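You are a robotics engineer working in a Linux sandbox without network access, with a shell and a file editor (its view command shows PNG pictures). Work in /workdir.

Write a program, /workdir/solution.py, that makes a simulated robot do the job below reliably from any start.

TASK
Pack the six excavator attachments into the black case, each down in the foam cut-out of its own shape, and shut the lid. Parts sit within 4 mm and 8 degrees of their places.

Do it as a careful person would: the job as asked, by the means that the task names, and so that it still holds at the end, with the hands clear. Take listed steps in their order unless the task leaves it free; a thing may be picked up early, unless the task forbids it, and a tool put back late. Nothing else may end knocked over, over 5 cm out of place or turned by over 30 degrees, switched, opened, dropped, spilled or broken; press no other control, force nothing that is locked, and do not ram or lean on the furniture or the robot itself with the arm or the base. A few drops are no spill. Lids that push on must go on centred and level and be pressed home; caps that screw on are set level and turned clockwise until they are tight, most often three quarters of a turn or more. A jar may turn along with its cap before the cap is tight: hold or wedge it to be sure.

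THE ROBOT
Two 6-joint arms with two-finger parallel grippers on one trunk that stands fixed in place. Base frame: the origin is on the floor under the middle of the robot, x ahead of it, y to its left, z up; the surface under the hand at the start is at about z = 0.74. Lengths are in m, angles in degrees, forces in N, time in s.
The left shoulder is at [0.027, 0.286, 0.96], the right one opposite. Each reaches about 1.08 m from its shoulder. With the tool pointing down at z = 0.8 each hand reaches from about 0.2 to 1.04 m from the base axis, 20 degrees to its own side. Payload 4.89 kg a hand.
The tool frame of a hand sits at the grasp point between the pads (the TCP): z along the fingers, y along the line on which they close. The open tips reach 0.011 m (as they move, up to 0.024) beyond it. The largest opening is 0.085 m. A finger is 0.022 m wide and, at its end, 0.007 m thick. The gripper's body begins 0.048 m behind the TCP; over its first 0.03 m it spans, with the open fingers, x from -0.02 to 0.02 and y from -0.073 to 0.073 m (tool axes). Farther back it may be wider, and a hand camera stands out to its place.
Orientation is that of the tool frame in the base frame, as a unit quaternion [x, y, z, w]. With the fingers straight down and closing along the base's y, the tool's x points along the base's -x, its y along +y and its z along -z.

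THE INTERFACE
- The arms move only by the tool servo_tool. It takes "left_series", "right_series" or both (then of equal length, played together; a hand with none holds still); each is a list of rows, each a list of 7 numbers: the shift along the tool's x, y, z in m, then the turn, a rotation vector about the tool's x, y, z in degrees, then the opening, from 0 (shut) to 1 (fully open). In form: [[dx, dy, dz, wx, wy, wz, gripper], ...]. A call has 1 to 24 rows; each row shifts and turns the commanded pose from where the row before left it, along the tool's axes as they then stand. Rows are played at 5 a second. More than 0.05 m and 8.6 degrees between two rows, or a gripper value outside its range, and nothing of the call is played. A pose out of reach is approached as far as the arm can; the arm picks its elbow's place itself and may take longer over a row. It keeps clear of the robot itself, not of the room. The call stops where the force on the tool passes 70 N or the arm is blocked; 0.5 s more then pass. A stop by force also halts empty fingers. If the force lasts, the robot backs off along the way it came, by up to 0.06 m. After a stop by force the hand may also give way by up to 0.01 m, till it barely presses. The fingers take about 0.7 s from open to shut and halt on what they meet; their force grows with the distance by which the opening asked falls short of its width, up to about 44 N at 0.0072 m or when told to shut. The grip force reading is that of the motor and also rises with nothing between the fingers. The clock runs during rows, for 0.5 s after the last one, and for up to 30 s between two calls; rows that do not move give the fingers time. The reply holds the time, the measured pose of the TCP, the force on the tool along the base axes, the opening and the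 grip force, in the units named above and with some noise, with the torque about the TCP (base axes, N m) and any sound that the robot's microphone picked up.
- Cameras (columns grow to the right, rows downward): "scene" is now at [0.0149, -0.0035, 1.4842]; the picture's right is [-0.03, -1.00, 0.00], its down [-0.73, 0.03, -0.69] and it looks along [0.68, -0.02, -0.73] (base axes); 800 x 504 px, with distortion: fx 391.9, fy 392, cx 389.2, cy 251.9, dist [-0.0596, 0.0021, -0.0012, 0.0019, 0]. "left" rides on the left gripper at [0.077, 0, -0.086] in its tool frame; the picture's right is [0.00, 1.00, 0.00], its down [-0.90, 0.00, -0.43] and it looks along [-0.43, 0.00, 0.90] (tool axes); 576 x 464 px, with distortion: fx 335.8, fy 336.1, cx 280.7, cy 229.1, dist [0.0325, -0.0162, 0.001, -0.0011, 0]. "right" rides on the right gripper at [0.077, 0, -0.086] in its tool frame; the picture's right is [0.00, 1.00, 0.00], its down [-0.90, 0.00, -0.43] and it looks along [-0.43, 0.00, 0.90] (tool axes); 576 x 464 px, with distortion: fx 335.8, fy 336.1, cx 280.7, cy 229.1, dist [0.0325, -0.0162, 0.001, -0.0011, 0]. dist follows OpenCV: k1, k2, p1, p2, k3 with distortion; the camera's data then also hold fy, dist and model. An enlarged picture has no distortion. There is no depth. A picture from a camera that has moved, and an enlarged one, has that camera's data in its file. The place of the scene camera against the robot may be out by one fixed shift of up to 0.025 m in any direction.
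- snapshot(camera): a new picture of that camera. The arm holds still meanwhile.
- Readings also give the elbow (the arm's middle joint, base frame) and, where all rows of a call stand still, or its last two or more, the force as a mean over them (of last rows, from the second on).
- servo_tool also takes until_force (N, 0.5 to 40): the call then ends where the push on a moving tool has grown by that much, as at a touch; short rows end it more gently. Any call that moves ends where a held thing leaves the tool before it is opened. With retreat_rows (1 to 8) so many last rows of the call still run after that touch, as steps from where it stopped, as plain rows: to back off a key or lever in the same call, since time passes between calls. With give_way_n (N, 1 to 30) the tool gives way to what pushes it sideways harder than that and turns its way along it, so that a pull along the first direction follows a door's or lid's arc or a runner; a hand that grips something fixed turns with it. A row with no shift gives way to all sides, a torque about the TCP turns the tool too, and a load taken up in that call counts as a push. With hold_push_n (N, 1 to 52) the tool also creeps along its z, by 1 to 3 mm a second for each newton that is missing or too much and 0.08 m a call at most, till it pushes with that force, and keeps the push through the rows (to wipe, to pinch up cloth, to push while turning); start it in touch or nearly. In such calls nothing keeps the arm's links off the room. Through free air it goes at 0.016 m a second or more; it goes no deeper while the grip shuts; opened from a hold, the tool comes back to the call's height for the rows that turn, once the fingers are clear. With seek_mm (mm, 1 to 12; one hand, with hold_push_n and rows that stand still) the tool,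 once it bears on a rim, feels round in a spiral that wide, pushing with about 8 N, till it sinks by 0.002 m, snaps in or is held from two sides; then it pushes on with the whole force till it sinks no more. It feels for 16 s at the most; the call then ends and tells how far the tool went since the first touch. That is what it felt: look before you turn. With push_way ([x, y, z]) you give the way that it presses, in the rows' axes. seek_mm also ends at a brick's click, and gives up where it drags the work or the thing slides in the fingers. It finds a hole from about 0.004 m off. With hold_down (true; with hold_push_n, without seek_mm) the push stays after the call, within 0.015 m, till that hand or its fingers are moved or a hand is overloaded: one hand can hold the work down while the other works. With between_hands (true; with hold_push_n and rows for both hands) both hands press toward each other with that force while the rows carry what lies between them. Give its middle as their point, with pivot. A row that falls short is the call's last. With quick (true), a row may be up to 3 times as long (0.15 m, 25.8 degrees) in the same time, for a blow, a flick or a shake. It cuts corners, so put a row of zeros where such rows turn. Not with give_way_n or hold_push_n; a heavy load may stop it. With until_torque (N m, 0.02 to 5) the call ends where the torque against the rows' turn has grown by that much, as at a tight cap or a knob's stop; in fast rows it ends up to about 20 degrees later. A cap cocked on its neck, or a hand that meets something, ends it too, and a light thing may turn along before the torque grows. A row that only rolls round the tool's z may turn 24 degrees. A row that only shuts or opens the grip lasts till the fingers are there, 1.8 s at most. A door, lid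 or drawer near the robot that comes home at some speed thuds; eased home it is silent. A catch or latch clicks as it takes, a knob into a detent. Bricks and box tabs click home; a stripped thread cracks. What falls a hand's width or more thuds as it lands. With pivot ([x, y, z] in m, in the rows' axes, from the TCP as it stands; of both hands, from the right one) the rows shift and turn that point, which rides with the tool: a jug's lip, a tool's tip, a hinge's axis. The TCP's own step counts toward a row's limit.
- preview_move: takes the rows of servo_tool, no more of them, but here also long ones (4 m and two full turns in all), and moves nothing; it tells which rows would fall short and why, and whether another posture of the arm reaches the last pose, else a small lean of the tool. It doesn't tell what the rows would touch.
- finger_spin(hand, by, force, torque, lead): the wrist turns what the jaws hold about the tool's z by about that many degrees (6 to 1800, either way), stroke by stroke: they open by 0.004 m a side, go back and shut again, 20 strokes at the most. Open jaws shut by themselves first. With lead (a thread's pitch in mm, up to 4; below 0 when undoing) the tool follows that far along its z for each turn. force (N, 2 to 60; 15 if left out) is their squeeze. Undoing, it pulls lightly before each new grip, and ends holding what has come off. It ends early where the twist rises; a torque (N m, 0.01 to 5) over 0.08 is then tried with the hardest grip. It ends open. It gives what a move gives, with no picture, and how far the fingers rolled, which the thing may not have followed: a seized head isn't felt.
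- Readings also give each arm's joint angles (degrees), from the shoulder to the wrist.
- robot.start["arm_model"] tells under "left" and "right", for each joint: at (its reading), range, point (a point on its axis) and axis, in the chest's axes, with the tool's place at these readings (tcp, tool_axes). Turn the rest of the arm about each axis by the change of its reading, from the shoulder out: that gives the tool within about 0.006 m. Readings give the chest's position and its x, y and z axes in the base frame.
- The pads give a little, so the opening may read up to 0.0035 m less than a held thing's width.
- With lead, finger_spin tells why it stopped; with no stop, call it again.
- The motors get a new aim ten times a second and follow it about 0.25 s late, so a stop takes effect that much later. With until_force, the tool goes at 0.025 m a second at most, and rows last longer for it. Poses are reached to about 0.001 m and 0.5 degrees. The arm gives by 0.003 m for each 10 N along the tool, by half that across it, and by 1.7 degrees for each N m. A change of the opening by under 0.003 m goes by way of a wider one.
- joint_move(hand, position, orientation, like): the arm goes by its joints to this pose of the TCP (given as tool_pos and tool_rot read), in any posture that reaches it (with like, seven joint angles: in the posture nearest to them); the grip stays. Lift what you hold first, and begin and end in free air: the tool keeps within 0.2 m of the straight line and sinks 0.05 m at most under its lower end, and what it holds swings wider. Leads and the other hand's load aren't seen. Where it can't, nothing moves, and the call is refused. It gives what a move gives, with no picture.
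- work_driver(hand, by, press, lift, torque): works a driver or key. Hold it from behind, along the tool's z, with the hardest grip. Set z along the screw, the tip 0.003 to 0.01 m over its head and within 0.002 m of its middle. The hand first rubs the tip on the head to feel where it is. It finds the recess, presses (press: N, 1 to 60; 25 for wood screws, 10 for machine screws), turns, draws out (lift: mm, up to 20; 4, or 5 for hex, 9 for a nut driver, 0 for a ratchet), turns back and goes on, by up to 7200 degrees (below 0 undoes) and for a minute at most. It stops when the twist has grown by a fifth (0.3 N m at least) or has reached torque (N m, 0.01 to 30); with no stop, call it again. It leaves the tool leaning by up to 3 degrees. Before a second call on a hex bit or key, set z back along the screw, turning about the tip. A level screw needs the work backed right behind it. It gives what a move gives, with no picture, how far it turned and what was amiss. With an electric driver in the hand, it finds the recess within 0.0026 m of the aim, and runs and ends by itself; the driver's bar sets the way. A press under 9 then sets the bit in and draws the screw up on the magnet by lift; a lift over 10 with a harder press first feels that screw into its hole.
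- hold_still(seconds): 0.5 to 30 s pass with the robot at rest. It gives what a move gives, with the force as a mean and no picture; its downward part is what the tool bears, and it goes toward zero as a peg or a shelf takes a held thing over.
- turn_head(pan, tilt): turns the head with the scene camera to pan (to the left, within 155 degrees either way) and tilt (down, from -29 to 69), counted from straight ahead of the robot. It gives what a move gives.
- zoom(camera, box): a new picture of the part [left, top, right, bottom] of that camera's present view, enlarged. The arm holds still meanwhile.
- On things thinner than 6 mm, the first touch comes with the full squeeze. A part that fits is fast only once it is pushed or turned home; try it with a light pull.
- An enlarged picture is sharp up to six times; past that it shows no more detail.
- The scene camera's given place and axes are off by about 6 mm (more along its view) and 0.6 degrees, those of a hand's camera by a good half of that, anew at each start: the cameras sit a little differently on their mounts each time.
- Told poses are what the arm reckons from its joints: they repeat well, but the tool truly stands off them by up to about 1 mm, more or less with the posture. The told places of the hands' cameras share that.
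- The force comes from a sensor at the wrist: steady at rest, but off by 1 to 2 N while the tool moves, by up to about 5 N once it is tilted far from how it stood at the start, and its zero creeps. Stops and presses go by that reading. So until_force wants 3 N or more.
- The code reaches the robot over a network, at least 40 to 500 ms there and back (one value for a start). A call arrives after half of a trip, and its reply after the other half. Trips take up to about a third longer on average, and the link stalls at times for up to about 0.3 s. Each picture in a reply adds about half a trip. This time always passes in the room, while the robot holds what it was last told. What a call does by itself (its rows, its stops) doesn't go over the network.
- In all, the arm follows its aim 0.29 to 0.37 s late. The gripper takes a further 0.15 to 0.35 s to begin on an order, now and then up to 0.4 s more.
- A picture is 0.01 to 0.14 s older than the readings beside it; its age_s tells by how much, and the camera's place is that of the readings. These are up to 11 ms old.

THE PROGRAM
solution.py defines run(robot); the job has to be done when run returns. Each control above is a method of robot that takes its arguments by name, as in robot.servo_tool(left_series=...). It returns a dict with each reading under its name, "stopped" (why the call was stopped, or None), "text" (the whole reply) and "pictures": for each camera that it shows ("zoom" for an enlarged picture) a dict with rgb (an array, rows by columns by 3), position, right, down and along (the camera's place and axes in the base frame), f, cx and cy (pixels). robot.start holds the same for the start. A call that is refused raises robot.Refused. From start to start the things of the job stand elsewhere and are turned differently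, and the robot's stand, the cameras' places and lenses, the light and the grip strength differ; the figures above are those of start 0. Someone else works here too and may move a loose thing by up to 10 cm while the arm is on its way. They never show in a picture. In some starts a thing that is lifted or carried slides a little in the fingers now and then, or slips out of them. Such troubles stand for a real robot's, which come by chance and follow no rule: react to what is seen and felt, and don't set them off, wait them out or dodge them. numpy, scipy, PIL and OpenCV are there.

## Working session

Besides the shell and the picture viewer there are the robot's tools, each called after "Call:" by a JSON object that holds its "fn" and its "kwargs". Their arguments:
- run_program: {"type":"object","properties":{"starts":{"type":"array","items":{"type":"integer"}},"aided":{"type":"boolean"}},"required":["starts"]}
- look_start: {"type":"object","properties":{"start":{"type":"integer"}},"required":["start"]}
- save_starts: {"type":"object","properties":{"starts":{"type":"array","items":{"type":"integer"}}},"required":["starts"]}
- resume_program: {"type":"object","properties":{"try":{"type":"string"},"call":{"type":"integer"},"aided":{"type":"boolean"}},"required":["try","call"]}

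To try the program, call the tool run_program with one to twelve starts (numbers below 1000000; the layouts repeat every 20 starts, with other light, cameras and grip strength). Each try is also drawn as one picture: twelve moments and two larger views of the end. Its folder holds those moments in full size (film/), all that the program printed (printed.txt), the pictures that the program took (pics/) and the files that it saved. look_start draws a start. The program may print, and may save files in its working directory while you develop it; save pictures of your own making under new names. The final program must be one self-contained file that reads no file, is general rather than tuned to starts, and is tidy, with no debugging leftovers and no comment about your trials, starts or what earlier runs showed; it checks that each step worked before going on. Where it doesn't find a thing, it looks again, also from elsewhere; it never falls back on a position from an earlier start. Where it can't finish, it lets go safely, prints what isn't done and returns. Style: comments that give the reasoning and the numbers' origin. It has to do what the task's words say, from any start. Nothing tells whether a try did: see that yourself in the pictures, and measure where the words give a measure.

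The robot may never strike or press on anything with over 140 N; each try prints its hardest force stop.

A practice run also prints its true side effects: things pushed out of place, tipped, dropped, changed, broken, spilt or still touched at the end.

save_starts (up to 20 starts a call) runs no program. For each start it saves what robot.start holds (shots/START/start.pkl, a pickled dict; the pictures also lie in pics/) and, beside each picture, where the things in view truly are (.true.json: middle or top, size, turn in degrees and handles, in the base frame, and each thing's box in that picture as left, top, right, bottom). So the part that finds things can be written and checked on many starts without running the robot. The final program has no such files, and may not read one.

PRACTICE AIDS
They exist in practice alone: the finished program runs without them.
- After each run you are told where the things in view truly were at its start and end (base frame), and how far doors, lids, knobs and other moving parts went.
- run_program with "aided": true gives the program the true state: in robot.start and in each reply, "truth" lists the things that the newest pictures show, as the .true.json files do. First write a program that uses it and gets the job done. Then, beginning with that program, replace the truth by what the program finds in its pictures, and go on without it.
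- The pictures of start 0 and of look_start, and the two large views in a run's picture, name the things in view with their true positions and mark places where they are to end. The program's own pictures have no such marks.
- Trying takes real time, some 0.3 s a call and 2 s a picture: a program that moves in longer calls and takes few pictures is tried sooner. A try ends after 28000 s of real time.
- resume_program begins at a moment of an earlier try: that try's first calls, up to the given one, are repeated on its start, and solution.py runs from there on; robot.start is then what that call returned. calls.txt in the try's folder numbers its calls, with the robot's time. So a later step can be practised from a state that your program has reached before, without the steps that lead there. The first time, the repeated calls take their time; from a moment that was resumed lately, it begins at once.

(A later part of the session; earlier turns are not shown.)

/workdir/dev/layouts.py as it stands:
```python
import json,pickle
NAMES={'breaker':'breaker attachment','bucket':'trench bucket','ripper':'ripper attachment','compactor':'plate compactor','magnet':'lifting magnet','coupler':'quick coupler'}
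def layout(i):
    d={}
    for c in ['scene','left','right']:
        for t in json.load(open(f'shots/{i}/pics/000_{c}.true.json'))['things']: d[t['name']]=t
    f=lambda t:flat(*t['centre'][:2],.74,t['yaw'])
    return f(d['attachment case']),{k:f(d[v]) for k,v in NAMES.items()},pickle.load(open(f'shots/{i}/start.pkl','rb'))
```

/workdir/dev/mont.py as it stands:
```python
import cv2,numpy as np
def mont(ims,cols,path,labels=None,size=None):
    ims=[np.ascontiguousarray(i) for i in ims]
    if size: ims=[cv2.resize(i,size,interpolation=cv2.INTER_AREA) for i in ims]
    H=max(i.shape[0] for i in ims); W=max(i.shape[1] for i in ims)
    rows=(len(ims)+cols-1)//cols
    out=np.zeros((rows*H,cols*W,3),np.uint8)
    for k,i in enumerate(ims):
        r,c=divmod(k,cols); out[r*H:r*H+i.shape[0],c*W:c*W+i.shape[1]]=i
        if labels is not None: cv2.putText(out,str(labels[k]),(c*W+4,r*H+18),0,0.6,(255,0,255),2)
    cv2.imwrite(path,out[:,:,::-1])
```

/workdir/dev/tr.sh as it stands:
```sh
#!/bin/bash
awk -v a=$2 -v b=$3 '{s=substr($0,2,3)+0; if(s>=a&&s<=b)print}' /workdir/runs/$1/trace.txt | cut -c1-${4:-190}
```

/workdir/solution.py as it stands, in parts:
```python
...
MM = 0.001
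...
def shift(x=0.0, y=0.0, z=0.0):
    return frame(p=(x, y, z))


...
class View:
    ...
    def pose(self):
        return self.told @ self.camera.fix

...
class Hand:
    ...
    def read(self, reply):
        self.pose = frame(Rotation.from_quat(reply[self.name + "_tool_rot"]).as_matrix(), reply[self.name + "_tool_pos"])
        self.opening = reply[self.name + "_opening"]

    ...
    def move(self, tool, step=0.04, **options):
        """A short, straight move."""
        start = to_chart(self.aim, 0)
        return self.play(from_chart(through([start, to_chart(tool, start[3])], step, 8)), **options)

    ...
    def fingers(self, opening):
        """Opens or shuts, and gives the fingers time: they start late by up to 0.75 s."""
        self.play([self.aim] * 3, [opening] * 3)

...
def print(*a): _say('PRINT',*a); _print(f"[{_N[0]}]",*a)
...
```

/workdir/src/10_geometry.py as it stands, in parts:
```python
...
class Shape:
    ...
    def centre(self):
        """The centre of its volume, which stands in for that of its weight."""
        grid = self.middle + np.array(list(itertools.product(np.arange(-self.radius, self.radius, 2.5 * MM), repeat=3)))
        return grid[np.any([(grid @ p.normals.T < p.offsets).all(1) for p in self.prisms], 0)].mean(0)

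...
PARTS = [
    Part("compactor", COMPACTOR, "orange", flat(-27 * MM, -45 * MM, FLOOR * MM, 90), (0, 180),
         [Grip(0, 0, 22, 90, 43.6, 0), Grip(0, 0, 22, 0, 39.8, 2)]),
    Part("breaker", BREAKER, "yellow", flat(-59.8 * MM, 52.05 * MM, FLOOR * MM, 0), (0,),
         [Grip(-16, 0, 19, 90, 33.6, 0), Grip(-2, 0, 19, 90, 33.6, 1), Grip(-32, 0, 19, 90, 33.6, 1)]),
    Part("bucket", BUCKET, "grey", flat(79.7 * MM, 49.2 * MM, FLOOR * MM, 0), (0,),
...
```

```bash
cd /workdir && grep -E "CHOOSE|PRINT|INSPECT|ROUTE|heard|AGAIN" runs/018_start6/trace.txt | grep -E "compactor|heard|ROUTE" | cut -c1-230
```

```text
[ 22   47.3] CHOOSE compactor ('right', 0, 0.1, '(690.6 -483.9 784.2 yaw 135.9 tilt 0.3)', '(654.7 -81.1 796.3 yaw 179.8 tilt 0.0)', False)
[ 26   67.2]   AGAIN compactor ('(690.3 -483.8 740.1 yaw 136.2 tilt 0.1)', 0, [690.0, -484.0, 763.0]) ([0.689, -0.484, 0.763], 136.0, 0, None)
[ 26   67.2] CHOOSE compactor ('right', 0, -1.9, '(690.2 -483.7 784.1 yaw 136.2 tilt 0.1)', '(654.7 -81.1 796.3 yaw 179.8 tilt 0.0)', False)
[ 30   74.8]   ROUTE n 6 cost 1.0 top 831
[ 37   88.8] PRINT DROP compactor haz 4 [143.  29.  47.] -> ([213.0, 0.0, 22.0], 'tilt', 92)
[ 38   90.5] PRINT Setback: the compactor slipped out
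[ 47  108.2] INSPECT compactor [ 0.699 -0.318] ('(710.9 -299.9 763.4 yaw -29.4 tilt 87.5)', 92, [699.0, -320.0, 762.0]) ([0.699, -0.321, 0.762], 151.0, 92, None)
[ 47  108.2] CHOOSE compactor ('right', 'T141 w46 to 38', 27.2, '(691.5 -316.3 777.3 yaw 149.2 tilt 30.3)', '(740.0 -420.0 790.2 yaw 180.0 tilt 52.0)', True)
[ 50  133.5]   AGAIN compactor ('(711.9 -300.3 763.4 yaw -29.0 tilt 87.8)', 92, [701.0, -321.0, 762.0]) ([0.699, -0.321, 0.762], 151.0, 92, None)
[ 50  133.5] CHOOSE compactor ('right', 'T141 w46 to 38', 25.2, '(692.7 -316.9 777.4 yaw 149.7 tilt 29.8)', '(740.0 -420.0 790.2 yaw 180.0 tilt 52.0)', True)
[ 54  143.0]   ROUTE n 3 cost 0.8 top 816
[ 60  160.4] CHOOSE compactor ('right', 0, 0.3, '(740.3 -420.3 784.1 yaw 155.5 tilt 0.0)', '(654.7 -81.1 796.3 yaw 179.8 tilt 0.0)', False)
[ 63  165.2]   AGAIN compactor False ([0.712, -0.456, 0.762], 148.0, 92, None)
[ 69  178.7] INSPECT compactor [ 0.74 -0.42] ('(725.5 -436.1 763.4 yaw -32.1 tilt 87.5)', 93, [713.0, -456.0, 762.0]) ([0.712, -0.456, 0.762], 148.0, 92, None)
[ 69  178.7] PRINT Setback: the compactor was not found as it was last seen
[ 78  214.0]   ROUTE n 5 cost 0.5 top 827
[ 96  254.0]   ROUTE n 4 cost 0.6 top 826
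[114  289.1]   ROUTE n 6 cost 1.1 top 828
[133  329.6]   ROUTE n 10 cost 1.6 top 841
[151  371.5]   ROUTE n 6 cost 1.2 top 855
[161  394.1] CHOOSE compactor ('right', 'T139 w46 to 38', 27.2, '(702.3 -450.0 783.3 yaw 146.5 tilt 30.3)', '(640.0 -340.0 794.5 yaw -120.0 tilt 52.0)', True)
[165  406.3]   AGAIN compactor False ([0.637, -0.501, 0.762], 146.0, 92, None)
[171  420.4] INSPECT compactor [ 0.726 -0.436] ('(650.3 -481.5 763.2 yaw 146.7 tilt 88.0)', 92, [638.0, -501.0, 762.0]) ([0.637, -0.501, 0.762], 146.0, 92, None)
[171  420.4] PRINT Setback: the compactor was not found as it was last seen
[171  420.4] CHOOSE compactor ('right', 'T153 w46 to 38', 27.8, '(647.5 -508.3 784.2 yaw 147.9 tilt 30.1)', '(620.0 -340.0 794.9 yaw 90.0 tilt 52.0)', True)
[173  436.8]   AGAIN compactor ('(650.6 -481.9 763.4 yaw 146.6 tilt 87.6)', 92, [638.0, -501.0, 762.0]) ([0.637, -0.501, 0.762], 146.0, 92, None)
[173  436.8] CHOOSE compactor ('right', 'T153 w46 to 38', 25.8, '(647.6 -508.8 784.2 yaw 148.0 tilt 30.3)', '(620.0 -340.0 794.9 yaw 90.0 tilt 52.0)', True)
[177  445.1]   ROUTE n 4 cost 2.1 top 821
[183  464.8] CHOOSE compactor ('right', 1, 3.0, '(612.6 -340.7 784.6 yaw -155.3 tilt 0.0)', '(654.7 -81.1 796.8 yaw -90.2 tilt 0.0)', False)
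[186  472.2]   AGAIN compactor False ([0.579, -0.368, 0.762], 124.0, 92, None)
[192  484.2] INSPECT compactor [ 0.613 -0.341] ('(599.1 -354.4 763.4 yaw -56.0 tilt 87.4)', 93, [580.0, -367.0, 762.0]) ([0.579, -0.368, 0.762], 124.0, 92, None)
[192  484.2] PRINT Setback: the compactor was not found as it was last seen
[192  484.2] CHOOSE compactor ('right', 'T187 w46 to 38', 27.5, '(586.0 -378.2 783.3 yaw 125.5 tilt 30.1)', '(600.0 -340.0 794.5 yaw 90.0 tilt 52.0)', True)
[195  507.2]   AGAIN compactor ('(599.2 -354.7 763.7 yaw -56.0 tilt 86.9)', 93, [580.0, -368.0, 762.0]) ([0.579, -0.368, 0.762], 124.0, 92, None)
[195  507.2] CHOOSE compactor ('right', 'T187 w46 to 38', 25.5, '(586.0 -378.6 783.4 yaw 125.7 tilt 30.0)', '(600.0 -340.0 794.5 yaw 90.0 tilt 52.0)', True)
[199  515.5]   ROUTE n 3 cost 1.7 top 821
[205  532.5] CHOOSE compactor ('left', 0, 4.1, '(594.7 -338.2 785.7 yaw 114.4 tilt 10.0)', '(652.7 -81.1 797.9 yaw 179.8 tilt 10.0)', False)
[210  547.8]   AGAIN compactor False ([0.558, -0.364, 0.762], 120.0, 92, None)
[216  560.6] INSPECT compactor [ 0.595 -0.34 ] ('(578.5 -353.2 763.3 yaw -59.9 tilt 87.9)', 92, [558.0, -365.0, 762.0]) ([0.558, -0.364, 0.762], 120.0, 92, None)
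[216  560.6] PRINT Setback: the compactor was not found as it was last seen
[216  560.6] CHOOSE compactor ('right', 'T189 w46 to 38', 27.5, '(562.4 -372.9 777.3 yaw 121.3 tilt 30.0)', '(580.0 -340.0 790.2 yaw 90.0 tilt 52.0)', True)
[220  588.9]   AGAIN compactor ('(578.9 -351.9 763.6 yaw -59.8 tilt 87.1)', 93, [559.0, -364.0, 762.0]) ([0.558, -0.364, 0.762], 120.0, 92, None)
[220  588.9] CHOOSE compactor ('right', 'T189 w46 to 38', 25.5, '(562.8 -371.7 777.3 yaw 121.9 tilt 30.1)', '(580.0 -340.0 790.2 yaw 90.0 tilt 52.0)', True)
[224  597.4]   ROUTE n 3 cost 1.8 top 816
[228  609.8]    servo right 4 uf None pos [0.5808, -0.3409, 0.7903] F [1.0, 0.7, 0.8] op 0.0531 0.0  ['heard: thud']
[230  614.1] CHOOSE compactor ('right', 0, 4.9, '(581.3 -340.5 784.1 yaw 114.4 tilt 0.0)', '(654.7 -81.1 796.3 yaw 179.8 tilt 0.0)', False)
[233  619.4]   AGAIN compactor False ([0.11, -0.706, 0.022], 76.0, 92, None)
[239  633.1] INSPECT compactor [ 0.581 -0.341] False ([0.11, -0.706, 0.022], 76.0, 92, None)
[239  633.1] PRINT Setback: the compactor was not found as it was last seen
[287  740.9] PRINT Not done: the compactor is not packed; the lid is not shut.
```

```bash
cd /workdir && grep -E "CHOOSE|PRINT|INSPECT|ROUTE|heard|AGAIN" runs/018_start18/trace.txt | grep -E "ripper|heard" | cut -c1-230; echo; dev/tr.sh 018_start8 128 141 220
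```

```text
[114  256.1] CHOOSE ripper ('right', 0, 2.7, '(549.8 -266.5 782.9 yaw -162.1 tilt 4.9)', '(534.6 -139.3 794.7 yaw 82.6 tilt 5.0)', False)
[117  261.2]   AGAIN ripper ('(517.7 -271.4 740.0 yaw -161.8 tilt 0.3)', 0, [518.0, -271.0, 756.0]) ([0.518, -0.272, 0.756], -162.0, 0, None)
[117  261.2] CHOOSE ripper ('right', 0, 0.7, '(549.9 -266.1 782.4 yaw -161.8 tilt 5.1)', '(534.6 -139.3 794.7 yaw 82.6 tilt 5.0)', False)
[128  279.9] PRINT DROP ripper haz 1 [ -99. -164.   30.] -> ([-83.0, -172.0, 23.0], 'tilt', 90)
[129  281.6] PRINT Setback: the ripper slipped out
[139  302.2] INSPECT ripper [ 0.547 -0.241] ('(543.3 -226.0 762.7 yaw 159.6 tilt 89.9)', 90, [538.0, -241.0, 763.0]) ([0.538, -0.242, 0.763], 160.0, 90, None)
[139  302.2] CHOOSE ripper ('right', 'T129 w31 to 43', 26.0, '(539.1 -241.7 774.0 yaw 159.6 tilt 19.0)', '(520.0 -340.0 788.6 yaw 167.0 tilt 58.0)', True)
[142  331.7]   AGAIN ripper ('(543.2 -226.3 762.8 yaw 159.6 tilt 89.9)', 90, [538.0, -242.0, 763.0]) ([0.538, -0.242, 0.763], 160.0, 90, None)
[142  331.7] CHOOSE ripper ('right', 'T129 w31 to 43', 24.0, '(539.1 -242.1 774.1 yaw 159.6 tilt 18.5)', '(520.0 -340.0 788.6 yaw 167.0 tilt 58.0)', True)
[152  356.9] CHOOSE ripper ('right', 0, 2.4, '(534.5 -354.3 782.5 yaw 152.4 tilt 5.0)', '(534.6 -139.3 794.7 yaw 82.6 tilt 5.0)', False)
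[155  362.0]   AGAIN ripper False ([0.476, -0.363, 0.763], 179.0, 90, None)
[161  375.2] INSPECT ripper [ 0.508 -0.335] ('(476.5 -345.5 762.9 yaw 178.8 tilt 89.7)', 90, [476.0, -362.0, 763.0]) ([0.476, -0.363, 0.763], 179.0, 90, None)
[161  375.2] PRINT Setback: the ripper was not found as it was last seen
[217  536.7] CHOOSE ripper ('right', 'T127 w31 to 43', 25.3, '(482.7 -361.9 775.1 yaw 178.8 tilt 4.2)', '(480.0 -340.0 785.6 yaw 167.0 tilt 58.0)', True)
[221  548.6]   AGAIN ripper ('(475.9 -345.8 763.5 yaw 178.8 tilt 89.7)', 90, [476.0, -362.0, 764.0]) ([0.476, -0.363, 0.763], 179.0, 90, None)
[221  548.6] CHOOSE ripper ('right', 'T127 w31 to 43', 23.3, '(482.5 -362.1 775.6 yaw 178.8 tilt 2.3)', '(480.0 -340.0 785.6 yaw 167.0 tilt 58.0)', True)
[231  572.4] CHOOSE ripper ('right', 1, 4.3, '(455.6 -344.6 782.6 yaw 165.4 tilt 0.0)', '(533.8 -99.1 794.7 yaw 81.3 tilt 0.0)', False)
[234  576.9]   AGAIN ripper False ([0.47, -0.367, 0.763], -155.0, 90, None)
[240  589.9] INSPECT ripper [ 0.466 -0.336] ('(463.1 -351.1 762.8 yaw -154.5 tilt 89.8)', 90, [470.0, -366.0, 763.0]) ([0.47, -0.367, 0.763], -155.0, 90, None)
[240  589.9] PRINT Setback: the ripper was not found as it was last seen
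[240  589.9] CHOOSE ripper ('right', 'T125 w31 to 43', 25.6, '(480.4 -360.8 774.8 yaw -154.6 tilt 10.7)', '(560.0 -340.0 784.3 yaw -137.0 tilt 58.0)', True)
[244  615.1]   AGAIN ripper ('(463.1 -350.9 762.8 yaw -154.6 tilt 89.8)', 90, [470.0, -365.0, 763.0]) ([0.47, -0.367, 0.763], -155.0, 90, None)
[244  615.1] CHOOSE ripper ('right', 'T125 w31 to 43', 23.6, '(480.6 -360.6 774.6 yaw -154.5 tilt 11.2)', '(560.0 -340.0 784.3 yaw -137.0 tilt 58.0)', True)
[254  639.1] CHOOSE ripper ('left', 0, 5.7, '(583.4 -315.6 783.2 yaw -122.6 tilt 10.0)', '(534.4 -140.3 795.4 yaw 82.6 tilt 10.0)', False)
[258  650.7]   AGAIN ripper False ([0.593, -0.348, 0.763], -128.0, 90, None)
[265  669.2] INSPECT ripper [ 0.561 -0.341] ('(580.0 -337.1 762.7 yaw -127.7 tilt 89.0)', 89, [593.0, -347.0, 763.0]) ([0.593, -0.348, 0.763], -128.0, 90, None)
[265  669.2] PRINT Setback: the ripper was not found as it was last seen
[265  669.2] CHOOSE ripper ('right', 'T131 w31 to 38', 25.3, '(590.9 -349.3 771.9 yaw -127.0 tilt 33.8)', '(560.0 -340.0 783.7 yaw -150.0 tilt 52.0)', True)
[269  696.6]   AGAIN ripper ('(579.7 -336.4 762.7 yaw -127.6 tilt 89.9)', 90, [593.0, -346.0, 763.0]) ([0.593, -0.348, 0.763], -128.0, 90, None)
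[269  696.6] CHOOSE ripper ('right', 'T131 w31 to 38', 23.3, '(590.7 -348.6 771.7 yaw -127.5 tilt 33.9)', '(560.0 -340.0 783.7 yaw -150.0 tilt 52.0)', True)
[279  720.8] CHOOSE ripper ('right', 0, 6.4, '(588.9 -341.0 782.5 yaw -174.5 tilt 5.0)', '(534.6 -139.3 794.7 yaw 82.6 tilt 5.0)', False)
[282  725.8]   AGAIN ripper False ([0.563, -0.367, 0.763], -143.0, 90, None)
[288  738.5] INSPECT ripper [ 0.556 -0.339] ('(553.4 -352.2 762.8 yaw -143.2 tilt 89.9)', 90, [563.0, -365.0, 763.0]) ([0.563, -0.367, 0.763], -143.0, 90, None)
[288  738.5] PRINT Setback: the ripper was not found as it was last seen
[288  738.5] CHOOSE ripper ('right', 'T121 w32 to 43', 25.7, '(576.2 -355.4 773.2 yaw -143.2 tilt 25.8)', '(560.0 -340.0 788.3 yaw -137.0 tilt 58.0)', True)
[292  764.0]   AGAIN ripper ('(553.6 -352.5 762.7 yaw -143.3 tilt 90.0)', 90, [563.0, -365.0, 763.0]) ([0.563, -0.367, 0.763], -143.0, 90, None)
[292  764.0] CHOOSE ripper ('right', 'T121 w32 to 43', 23.7, '(576.4 -355.7 773.0 yaw -143.3 tilt 26.3)', '(560.0 -340.0 788.3 yaw -137.0 tilt 58.0)', True)
[302  788.0] CHOOSE ripper ('right', 1, 8.2, '(572.5 -352.3 782.6 yaw 73.6 tilt 0.0)', '(533.8 -99.1 794.7 yaw -98.7 tilt 0.0)', False)
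[306  796.3]   AGAIN ripper ('(581.8 -335.7 740.2 yaw -108.2 tilt 0.3)', 0, [582.0, -335.0, 756.0]) ([0.582, -0.336, 0.756], -108.0, 0, None)
[306  796.3] CHOOSE ripper ('right', 1, 6.3, '(589.8 -346.2 782.8 yaw 70.5 tilt 0.3)', '(533.8 -99.1 794.7 yaw -98.7 tilt 0.0)', False)

[128  303.9]    servo right 2 uf None pos [0.7512, -0.1877, 0.8344] F [1.2, 0.2, -1.6] op 0.0724 0.2  
[129  307.0]    servo right 3 uf 6 pos [0.7354, -0.1779, 0.7813] F [1.1, 0.0, -0.6] op 0.0724 0.0  
[130  307.0] view 41 right
[130  307.0]   fit take bucket sup 0.95 n 496 (720.3 -167.0 740.0 yaw 146.4 tilt 0.8) moved [-0.1 -0.2 0.1 -0.9 0.1 -0.0]
[131  309.2]    servo right 4 uf None pos [0.735, -0.1773, 0.7816] F [0.7, 0.5, -1.0] op 0.0584 28.3  
[131  309.2]   ROUTE n 9 cost 5.9 top 832
[132  317.2]    servo right 4 uf None pos [0.735, -0.1774, 0.8018] F [1.4, -0.4, -2.6] op 0.0584 28.2  
[133  322.9]    servo right 24 uf None pos [0.4952, -0.0098, 0.819] F [-0.3, -0.5, -0.7] op 0.0584 28.4  
[134  325.1]    servo right 7 uf None pos [0.5185, 0.0365, 0.8285] F [0.0, -0.4, -1.5] op 0.0584 28.8  
[135  326.8]    servo right 5 uf None pos [0.5396, 0.062, 0.8322] F [1.0, 0.5, -1.9] op 0.0708 0.0  ['heard: thud']
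[136  327.9]    servo right 2 uf None pos [0.5396, 0.0619, 0.8617] F [1.6, 0.1, -1.9] op 0.0708 0.1  
[137  330.3]    servo right 4 uf None pos [0.5396, 0.0619, 0.8616] F [1.1, 0.4, -1.5] op 0.0 23.3  
[138  330.3] view 42 right
[139  330.3] view 43 scene
[139  330.3] PRINT DROP bucket haz 7 [195.  45.  51.] -> ([513.0, 238.0, -677.0], 'tilt', 0)
[140  332.0]    servo right 3 uf None pos [0.5397, 0.0618, 0.9018] F [0.9, 0.8, -1.7] op 0.0 22.4  
[140  332.0] PRINT Setback: the bucket slipped out
[141  337.7]    servo right 24 uf None pos [0.7729, -0.0173, 1.0066] F [0.5, -0.2, -1.1] op 0.0 22.8  
```

```bash
cd /workdir && dev/tr.sh 018_start6 50 63 200; dev/tr.sh 018_start6 221 231 200; ls runs/018_start6 runs/018_start6/pics | head -40
```

```text
[ 50  133.5] view 18 right
[ 50  133.5]   sight 18 bucket (888.0 -371.6 739.7 yaw 97.6 tilt 0.0) 1.34/0.87 ([0.886, -0.372, 0.757], 97.0, 0, None)
[ 50  133.5]   sight 18 ripper (639.6 -359.6 740.4 yaw 109.4 tilt 0.2) 1.33/0.85 ([0.639, -0.36, 0.756], 109.0, 0, None)
[ 50  133.5]   AGAIN compactor ('(711.9 -300.3 763.4 yaw -29.0 tilt 87.8)', 92, [701.0, -321.0, 762.0]) ([0.699, -0.321, 0.762], 151.0, 92, None)
[ 50  133.5] CHOOSE compactor ('right', 'T141 w46 to 38', 25.2, '(692.7 -316.9 777.4 yaw 149.7 tilt 29.8)', '(740.0 -420.0 790.2 yaw 180.0 tilt 52.0)', True)
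[ 51  137.6]    servo right 2 uf None pos [0.6679, -0.3057, 0.8257] F [-2.2, 0.0, 0.9] op 0.0601 0.2  
[ 52  140.8]    servo right 3 uf 6 pos [0.6925, -0.317, 0.7778] F [-2.1, 0.2, 0.6] op 0.0601 0.0  
[ 53  140.8] view 19 right
[ 53  140.8]   fit take compactor sup 0.79 n 936 (711.7 -300.3 763.6 yaw -29.0 tilt 87.9) moved [-0.2 0.2 0.0 -0.1 0.1 0.2]
[ 54  143.0]    servo right 4 uf None pos [0.6925, -0.317, 0.7778] F [-2.0, -0.3, 0.6] op 0.0459 23.1  
[ 54  143.0]   ROUTE n 3 cost 0.8 top 816
[ 55  146.5]    servo right 4 uf None pos [0.6925, -0.3173, 0.7977] F [-2.3, -0.7, -2.5] op 0.0459 22.7  
[ 56  150.1]    servo right 14 uf None pos [0.74, -0.4205, 0.8164] F [-2.9, 3.1, -1.7] op 0.0459 22.7  
[ 57  154.1]    servo right 16 uf 5 pos [0.7402, -0.421, 0.7901] F [-2.8, 2.6, -0.9] op 0.0459 22.6 stopped in row 16 (right hand): the force on the tool changed by as much as 
[ 58  156.0]    servo right 4 uf None pos [0.7402, -0.4212, 0.7901] F [-2.9, 1.8, 1.5] op 0.0545 0.0  
[ 59  158.0]    servo right 6 uf 5 pos [0.7409, -0.4025, 0.7896] F [-3.1, 2.0, 0.6] op 0.0545 0.0  
[ 60  160.4]    servo right 8 uf None pos [0.7399, -0.3592, 0.8238] F [-3.3, 2.8, 1.2] op 0.0545 0.1  
[ 60  160.4] CHOOSE compactor ('right', 0, 0.3, '(740.3 -420.3 784.1 yaw 155.5 tilt 0.0)', '(654.7 -81.1 796.3 yaw 179.8 tilt 0.0)', False)
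[ 61  162.2]    servo right 4 uf None pos [0.7399, -0.3592, 0.8239] F [-3.0, 2.9, 1.1] op 0.0571 0.0  
[ 62  165.2]    servo right 11 uf None pos [0.7406, -0.4198, 0.8394] F [-0.6, 0.4, 0.2] op 0.0571 0.1  
[ 63  165.2] view 20 right
[ 63  165.2]   AGAIN compactor False ([0.712, -0.456, 0.762], 148.0, 92, None)
[221  591.9]    servo right 2 uf None pos [0.5746, -0.3973, 0.8249] F [1.0, -1.8, 0.5] op 0.0597 0.0  
[222  595.0]    servo right 3 uf 6 pos [0.5629, -0.3718, 0.7772] F [1.7, -1.1, 0.6] op 0.0597 0.1  
[223  595.0] view 66 right
[223  595.0]   fit take compactor sup 0.93 n 458 (579.0 -352.0 763.1 yaw -59.7 tilt 87.4) moved [0.1 -0.5 -0.0 -0.3 0.0 -0.3]
[224  597.4]    servo right 4 uf None pos [0.563, -0.3719, 0.7773] F [1.4, -1.5, -0.1] op 0.0455 22.8  
[224  597.4]   ROUTE n 3 cost 1.8 top 816
[225  600.1]    servo right 4 uf None pos [0.5633, -0.3719, 0.7971] F [1.4, -1.6, -2.9] op 0.0455 23.5  
[226  603.9]    servo right 15 uf None pos [0.5804, -0.3405, 0.8166] F [0.7, 0.7, -1.9] op 0.0455 22.2  
[227  607.8]    servo right 16 uf 5 pos [0.5807, -0.3408, 0.7903] F [0.9, 0.3, -1.3] op 0.0455 22.9 stopped in row 16 (right hand): the force on the tool changed by as much as 
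[228  609.8]    servo right 4 uf None pos [0.5808, -0.3409, 0.7903] F [1.0, 0.7, 0.8] op 0.0531 0.0  ['heard: thud']
[229  611.8]    servo right 6 uf 5 pos [0.5993, -0.3408, 0.7899] F [0.3, 0.9, 0.4] op 0.0531 0.1  
[230  614.1]    servo right 8 uf None pos [0.6426, -0.341, 0.8237] F [0.8, 1.0, 0.3] op 0.0531 0.1  
[230  614.1] CHOOSE compactor ('right', 0, 4.9, '(581.3 -340.5 784.1 yaw 114.4 tilt 0.0)', '(654.7 -81.1 796.3 yaw 179.8 tilt 0.0)', False)
[231  616.4]    servo right 4 uf None pos [0.6426, -0.341, 0.8237] F [0.7, 0.7, 0.3] op 0.0571 0.0  
runs/018_start6:
calls.txt
film
film.png
pics
printed.txt
solution.py
trace.txt
views.pkl

runs/018_start6/pics:
000_left.json
000_left.png
000_right.json
000_right.png
000_scene.json
000_scene.png
003_zoom.json
003_zoom.png
006_zoom.json
006_zoom.png
008_zoom.json
008_zoom.png
012_zoom.json
012_zoom.png
015_zoom.json
015_zoom.png
017_zoom.json
017_zoom.png
023_zoom.json
023_zoom.png
025_zoom.json
025_zoom.png
028_zoom.json
028_zoom.png
034_zoom.json
034_zoom.png
038_zoom.json
038_zoom.png
047_zoom.json
```

```bash
cd /workdir && sed -n 55,62p runs/018_start6/calls.txt | cut -c1-200; cat > dev/x1.py <<'E'


def run(robot):
    hand=Hand.__new__(Hand); hand.robot=robot; hand.name='right'; hand.read(robot.start); hand.aim=hand.pose; hand.asked=0.; hand.track=[]
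    ims=[]
    def show(tag):
        r=robot.snapshot(camera='right'); ims.append(r['pictures']['right']['rgb'])
        t=[t for t in r['truth'] if isinstance(t,dict) and 'compactor' in t['name']]
        print(tag,np.round(hand.pose[:3,3],4),hand.opening,r.get('right_ft_force'),t and (t[0]['centre'],t[0]['yaw'],t[0]['tilt']))
    show('down')
    hand.fingers(hand.opening+8*MM); show('opened')
    for k in range(3):
        hand.move(shift(y=.006)@hand.aim,4*MM,until_force=5); show('nudge')
    hand.move(hand.aim@shift(z=-.03),.008); show('back')
    cv2.imwrite('m.png',np.vstack([np.hstack(ims[:3]),np.hstack(ims[3:6])])[...,::-1])
E
cat src/*.py dev/x1.py > solution.py
```

```text
55 146.5 s servo_tool
56 150.1 s servo_tool
57 154.1 s servo_tool
58 156.0 s servo_tool
59 158.0 s servo_tool
60 160.4 s servo_tool
61 162.2 s servo_tool
62 165.2 s servo_tool
```

Call:
{"fn": "resume_program", "kwargs": {"try": "018_start6", "call": 57, "aided": true}}

```text
start 6: the program ran to its end; ended at 163 s after 11 calls; force stops 0; side effects: none; picture: runs/019_start6/film.png
truly, at the start (base frame, m): attachment case middle [0.699, -0.108, 0.756], turned -90.0 degrees; breaker attachment middle [0.71, 0.116, 0.756], turned 167.0 degrees; trench bucket middle [0.886, -0.372, 0.757], turned 97.0 degrees; ripper attachment middle [0.639, -0.36, 0.756], turned 109.0 degrees; plate compactor middle [0.689, -0.484, 0.763], turned 136.0 degrees; lifting magnet middle [0.705, 0.21, 0.762], turned 28.0 degrees; quick coupler middle [0.669, 0.346, 0.756], turned 24.0 degrees; attachment case lid middle [0.854, -0.11, 0.874], turned to 100.0 degrees (shut 0.0, open 100.0)
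truly, at the end (base frame, m): attachment case middle [0.699, -0.108, 0.756], turned -90.0 degrees; breaker attachment middle [0.71, 0.116, 0.756], turned 167.0 degrees; trench bucket middle [0.886, -0.372, 0.757], turned 97.0 degrees; ripper attachment middle [0.639, -0.36, 0.756], turned 109.0 degrees; plate compactor middle [0.713, -0.457, 0.762], turned 148.0 degrees; lifting magnet middle [0.705, 0.21, 0.762], turned 28.0 degrees; quick coupler middle [0.669, 0.346, 0.756], turned 24.0 degrees; attachment case lid middle [0.854, -0.11, 0.874], turned to 100.0 degrees (shut 0.0, open 100.0); relief valve middle [0.62, 0.556, 0.767], turned -90.0 degrees; pressure gauge middle [0.62, 0.602, 0.766], turned -90.0 degrees; blue elbow middle [0.615, 0.514, 0.766], turned -90.0 degrees; red elbow middle [0.615, 0.646, 0.766], turned -90.0 degrees; fitting block middle [0.62, 0.58, 0.751], turned -90.0 degrees
truly, parts that move: attachment case lid turns from 0 (shut) to 100 (open) degrees: 100 at the start, 100 to 100 on the way, 100 at the end; way bar (green end pushed in: it drives in; red: o slides from -5 (shut) to 5 (open) mm: 5 at the start, 5 to 5 on the way, 5 at the end
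down [ 0.7402 -0.421   0.7901] 0.0459 None ([0.739, -0.435, 0.78], 156.0, 38)
opened [ 0.7402 -0.4212  0.7902] 0.0545 None ([0.713, -0.457, 0.762], 148.0, 92)
nudge [ 0.7407 -0.4144  0.79  ] 0.0545 None ([0.713, -0.457, 0.762], 148.0, 92)
nudge [ 0.74   -0.4087  0.7898] 0.0545 None ([0.713, -0.457, 0.762], 148.0, 92)
nudge [ 0.7406 -0.4023  0.7902] 0.0545 None ([0.713, -0.457, 0.762], 148.0, 92)
back [ 0.7398 -0.3792  0.8081] 0.0545 None ([0.713, -0.457, 0.762], 148.0, 92)
```

```bash
cd /workdir && ls runs/019_start6; cp runs/019_start6/m.png tmp/v.png 2>/dev/null || find runs/019_start6 -name m.png -exec cp {} tmp/v.png \;
```

```text
calls.txt
film
film.png
m.png
pics
printed.txt
solution.py
```

View /workdir/tmp/v.png

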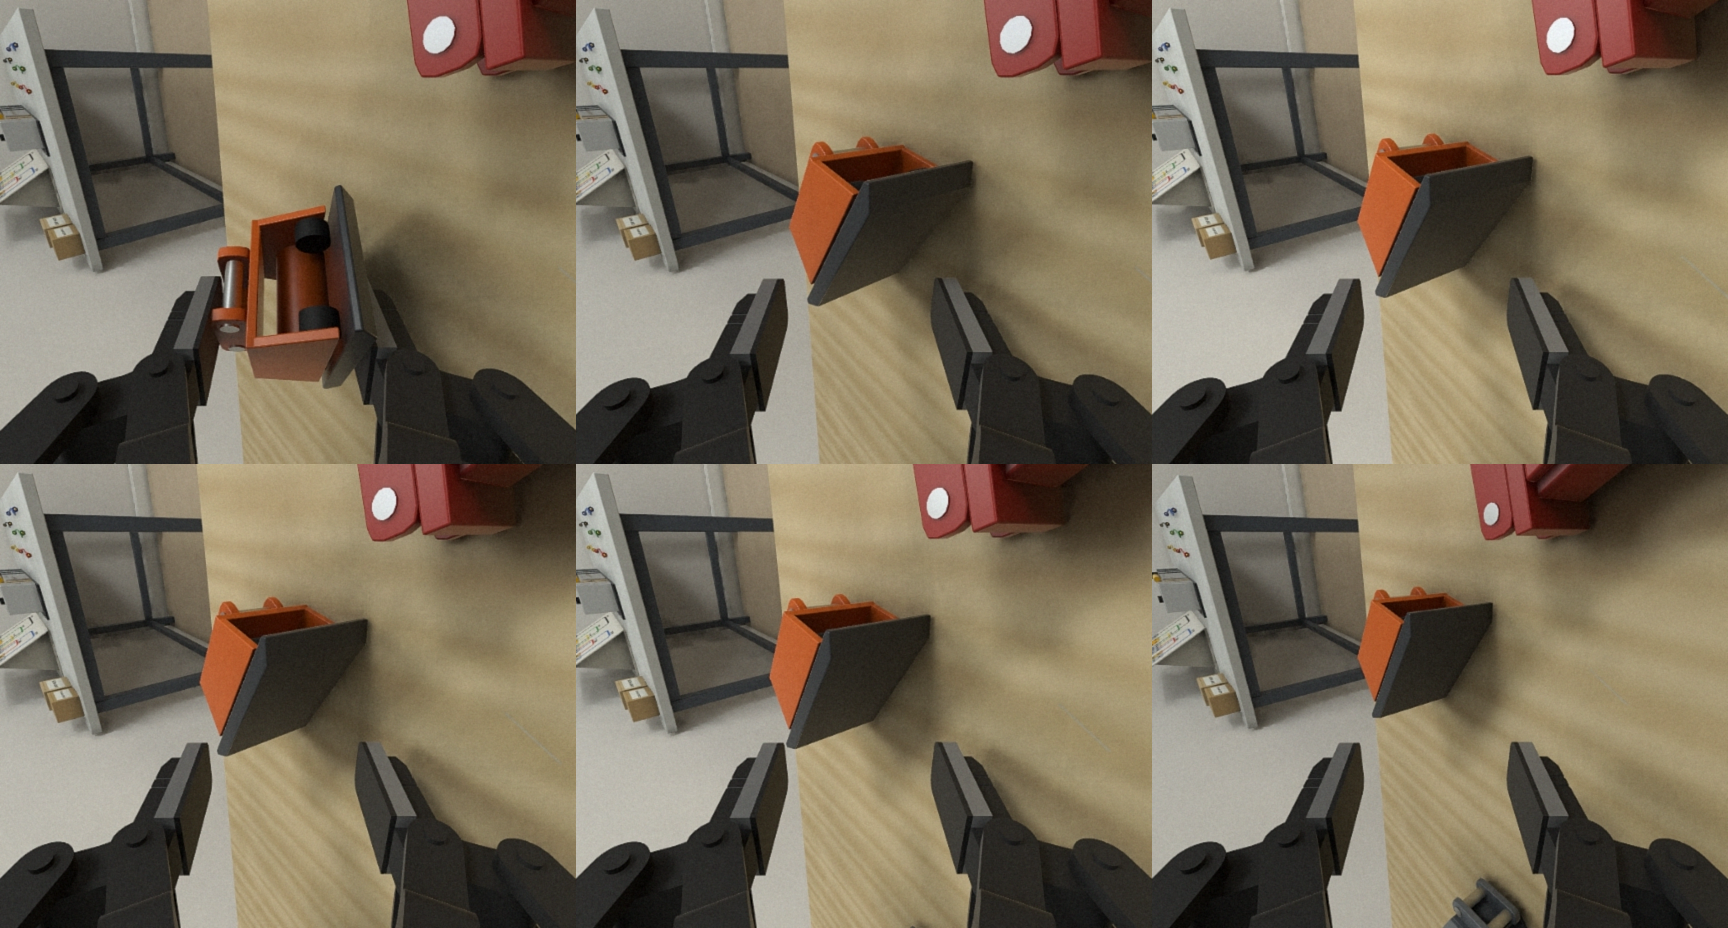

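```bash
cd /workdir && for r in runs/01[0-8]*; do [ -f $r/trace.txt ] && grep -E "CHOOSE|AGAIN|INSPECT" $r/trace.txt | awk -v r=$r '/CHOOSE.*.T[0-9]+ w/{last=$0; n=0; next} last&&/CHOOSE/{n++} last&&n>0&&/AGAIN/{print r; print "   " substr(last,1,175); print "   " substr($0,1,150); last=""}'; done | grep -v 018_ | head -80; python3 - <<'E'
exec(open('/workdir/dev/lib.py').read())
for p in PARTS: print(p.name,np.round(p.shape.centre()*1000,1),np.round(p.shape.middle*1000,1))
E
```

```text
runs/014_start0
   [160  340.2] CHOOSE ripper ('right', 'T129 w31 to 43', 27.3, '(614.0 -105.0 774.2 yaw 116.9 tilt 18.4)', '(620.0 -240.0 788.7 yaw 77.0 tilt 58.0)', True)
   [186  416.4]   AGAIN coupler ('(561.9 279.9 739.8 yaw 0.1 tilt 0.2)', 0, [562.0, 280.0, 756.0]) ([0.562, 0.28, 0.756], 0.0, 0, None)
runs/014_start3
   [170  423.2] CHOOSE ripper ('right', 'T16 w40 to 56', 34.9, '(577.2 -172.3 767.0 yaw 118.7 tilt 59.1)', '(540.0 -160.0 815.8 yaw -180.0 tilt 64.0)', True)
   [183  455.4]   AGAIN ripper ('(544.6 -170.6 739.9 yaw -53.1 tilt 0.1)', 0, [544.0, -170.0, 756.0]) ([0.544, -0.172, 0.756], -53.0, 0, None)
   [142  331.7] CHOOSE ripper ('right', 'T129 w31 to 43', 24.0, '(539.1 -242.1 774.1 yaw 159.6 tilt 18.5)', '(520.0 -340.0 788.6 yaw 167.0 tilt 58.0)', True)
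   [155  362.0]   AGAIN ripper False ([0.476, -0.363, 0.763], 179.0, 90, None)
   [221  548.6] CHOOSE ripper ('right', 'T127 w31 to 43', 23.3, '(482.5 -362.1 775.6 yaw 178.8 tilt 2.3)', '(480.0 -340.0 785.6 yaw 167.0 tilt 58.0)', True)
   [234  576.9]   AGAIN ripper False ([0.47, -0.367, 0.763], -155.0, 90, None)
   [244  615.1] CHOOSE ripper ('right', 'T125 w31 to 43', 23.6, '(480.6 -360.6 774.6 yaw -154.5 tilt 11.2)', '(560.0 -340.0 784.3 yaw -137.0 tilt 58.0)', True)
   [258  650.7]   AGAIN ripper False ([0.593, -0.348, 0.763], -128.0, 90, None)
   [269  696.6] CHOOSE ripper ('right', 'T131 w31 to 38', 23.3, '(590.7 -348.6 771.7 yaw -127.5 tilt 33.9)', '(560.0 -340.0 783.7 yaw -150.0 tilt 52.0)', True)
   [282  725.8]   AGAIN ripper False ([0.563, -0.367, 0.763], -143.0, 90, None)
   [292  764.0] CHOOSE ripper ('right', 'T121 w32 to 43', 23.7, '(576.4 -355.7 773.0 yaw -143.3 tilt 26.3)', '(560.0 -340.0 788.3 yaw -137.0 tilt 58.0)', True)
   [306  796.3]   AGAIN ripper ('(581.8 -335.7 740.2 yaw -108.2 tilt 0.3)', 0, [582.0, -335.0, 756.0]) ([0.582, -0.336, 0.756], -108.0, 0, None)
   [ 50  133.5] CHOOSE compactor ('right', 'T141 w46 to 38', 25.2, '(692.7 -316.9 777.4 yaw 149.7 tilt 29.8)', '(740.0 -420.0 790.2 yaw 180.0 tilt 52.0)', True)
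   [ 63  165.2]   AGAIN compactor False ([0.712, -0.456, 0.762], 148.0, 92, None)
   [173  436.8] CHOOSE compactor ('right', 'T153 w46 to 38', 25.8, '(647.6 -508.8 784.2 yaw 148.0 tilt 30.3)', '(620.0 -340.0 794.9 yaw 90.0 tilt 52.0)', True)
   [186  472.2]   AGAIN compactor False ([0.579, -0.368, 0.762], 124.0, 92, None)
   [195  507.2] CHOOSE compactor ('right', 'T187 w46 to 38', 25.5, '(586.0 -378.6 783.4 yaw 125.7 tilt 30.0)', '(600.0 -340.0 794.5 yaw 90.0 tilt 52.0)', True)
   [210  547.8]   AGAIN compactor False ([0.558, -0.364, 0.762], 120.0, 92, None)
   [220  588.9] CHOOSE compactor ('right', 'T189 w46 to 38', 25.5, '(562.8 -371.7 777.3 yaw 121.9 tilt 30.1)', '(580.0 -340.0 790.2 yaw 90.0 tilt 52.0)', True)
   [233  619.4]   AGAIN compactor False ([0.11, -0.706, 0.022], 76.0, 92, None)
compactor [ 0.1 -0.4 13.4] [ 0.   0.  23.2]
breaker [-16.4  -0.5  17. ] [-0.   0.  16.5]
bucket [-11.5  -7.3  16.9] [ 0.5 -0.2 17. ]
ripper [-7.3  7.7 15.4] [-0.3 -0.1 16.2]
coupler [-1.  -0.4 15.6] [ 0.   0.  15.8]
magnet [ 0.   0.  13.3] [ 0.   0.  21.5]
```

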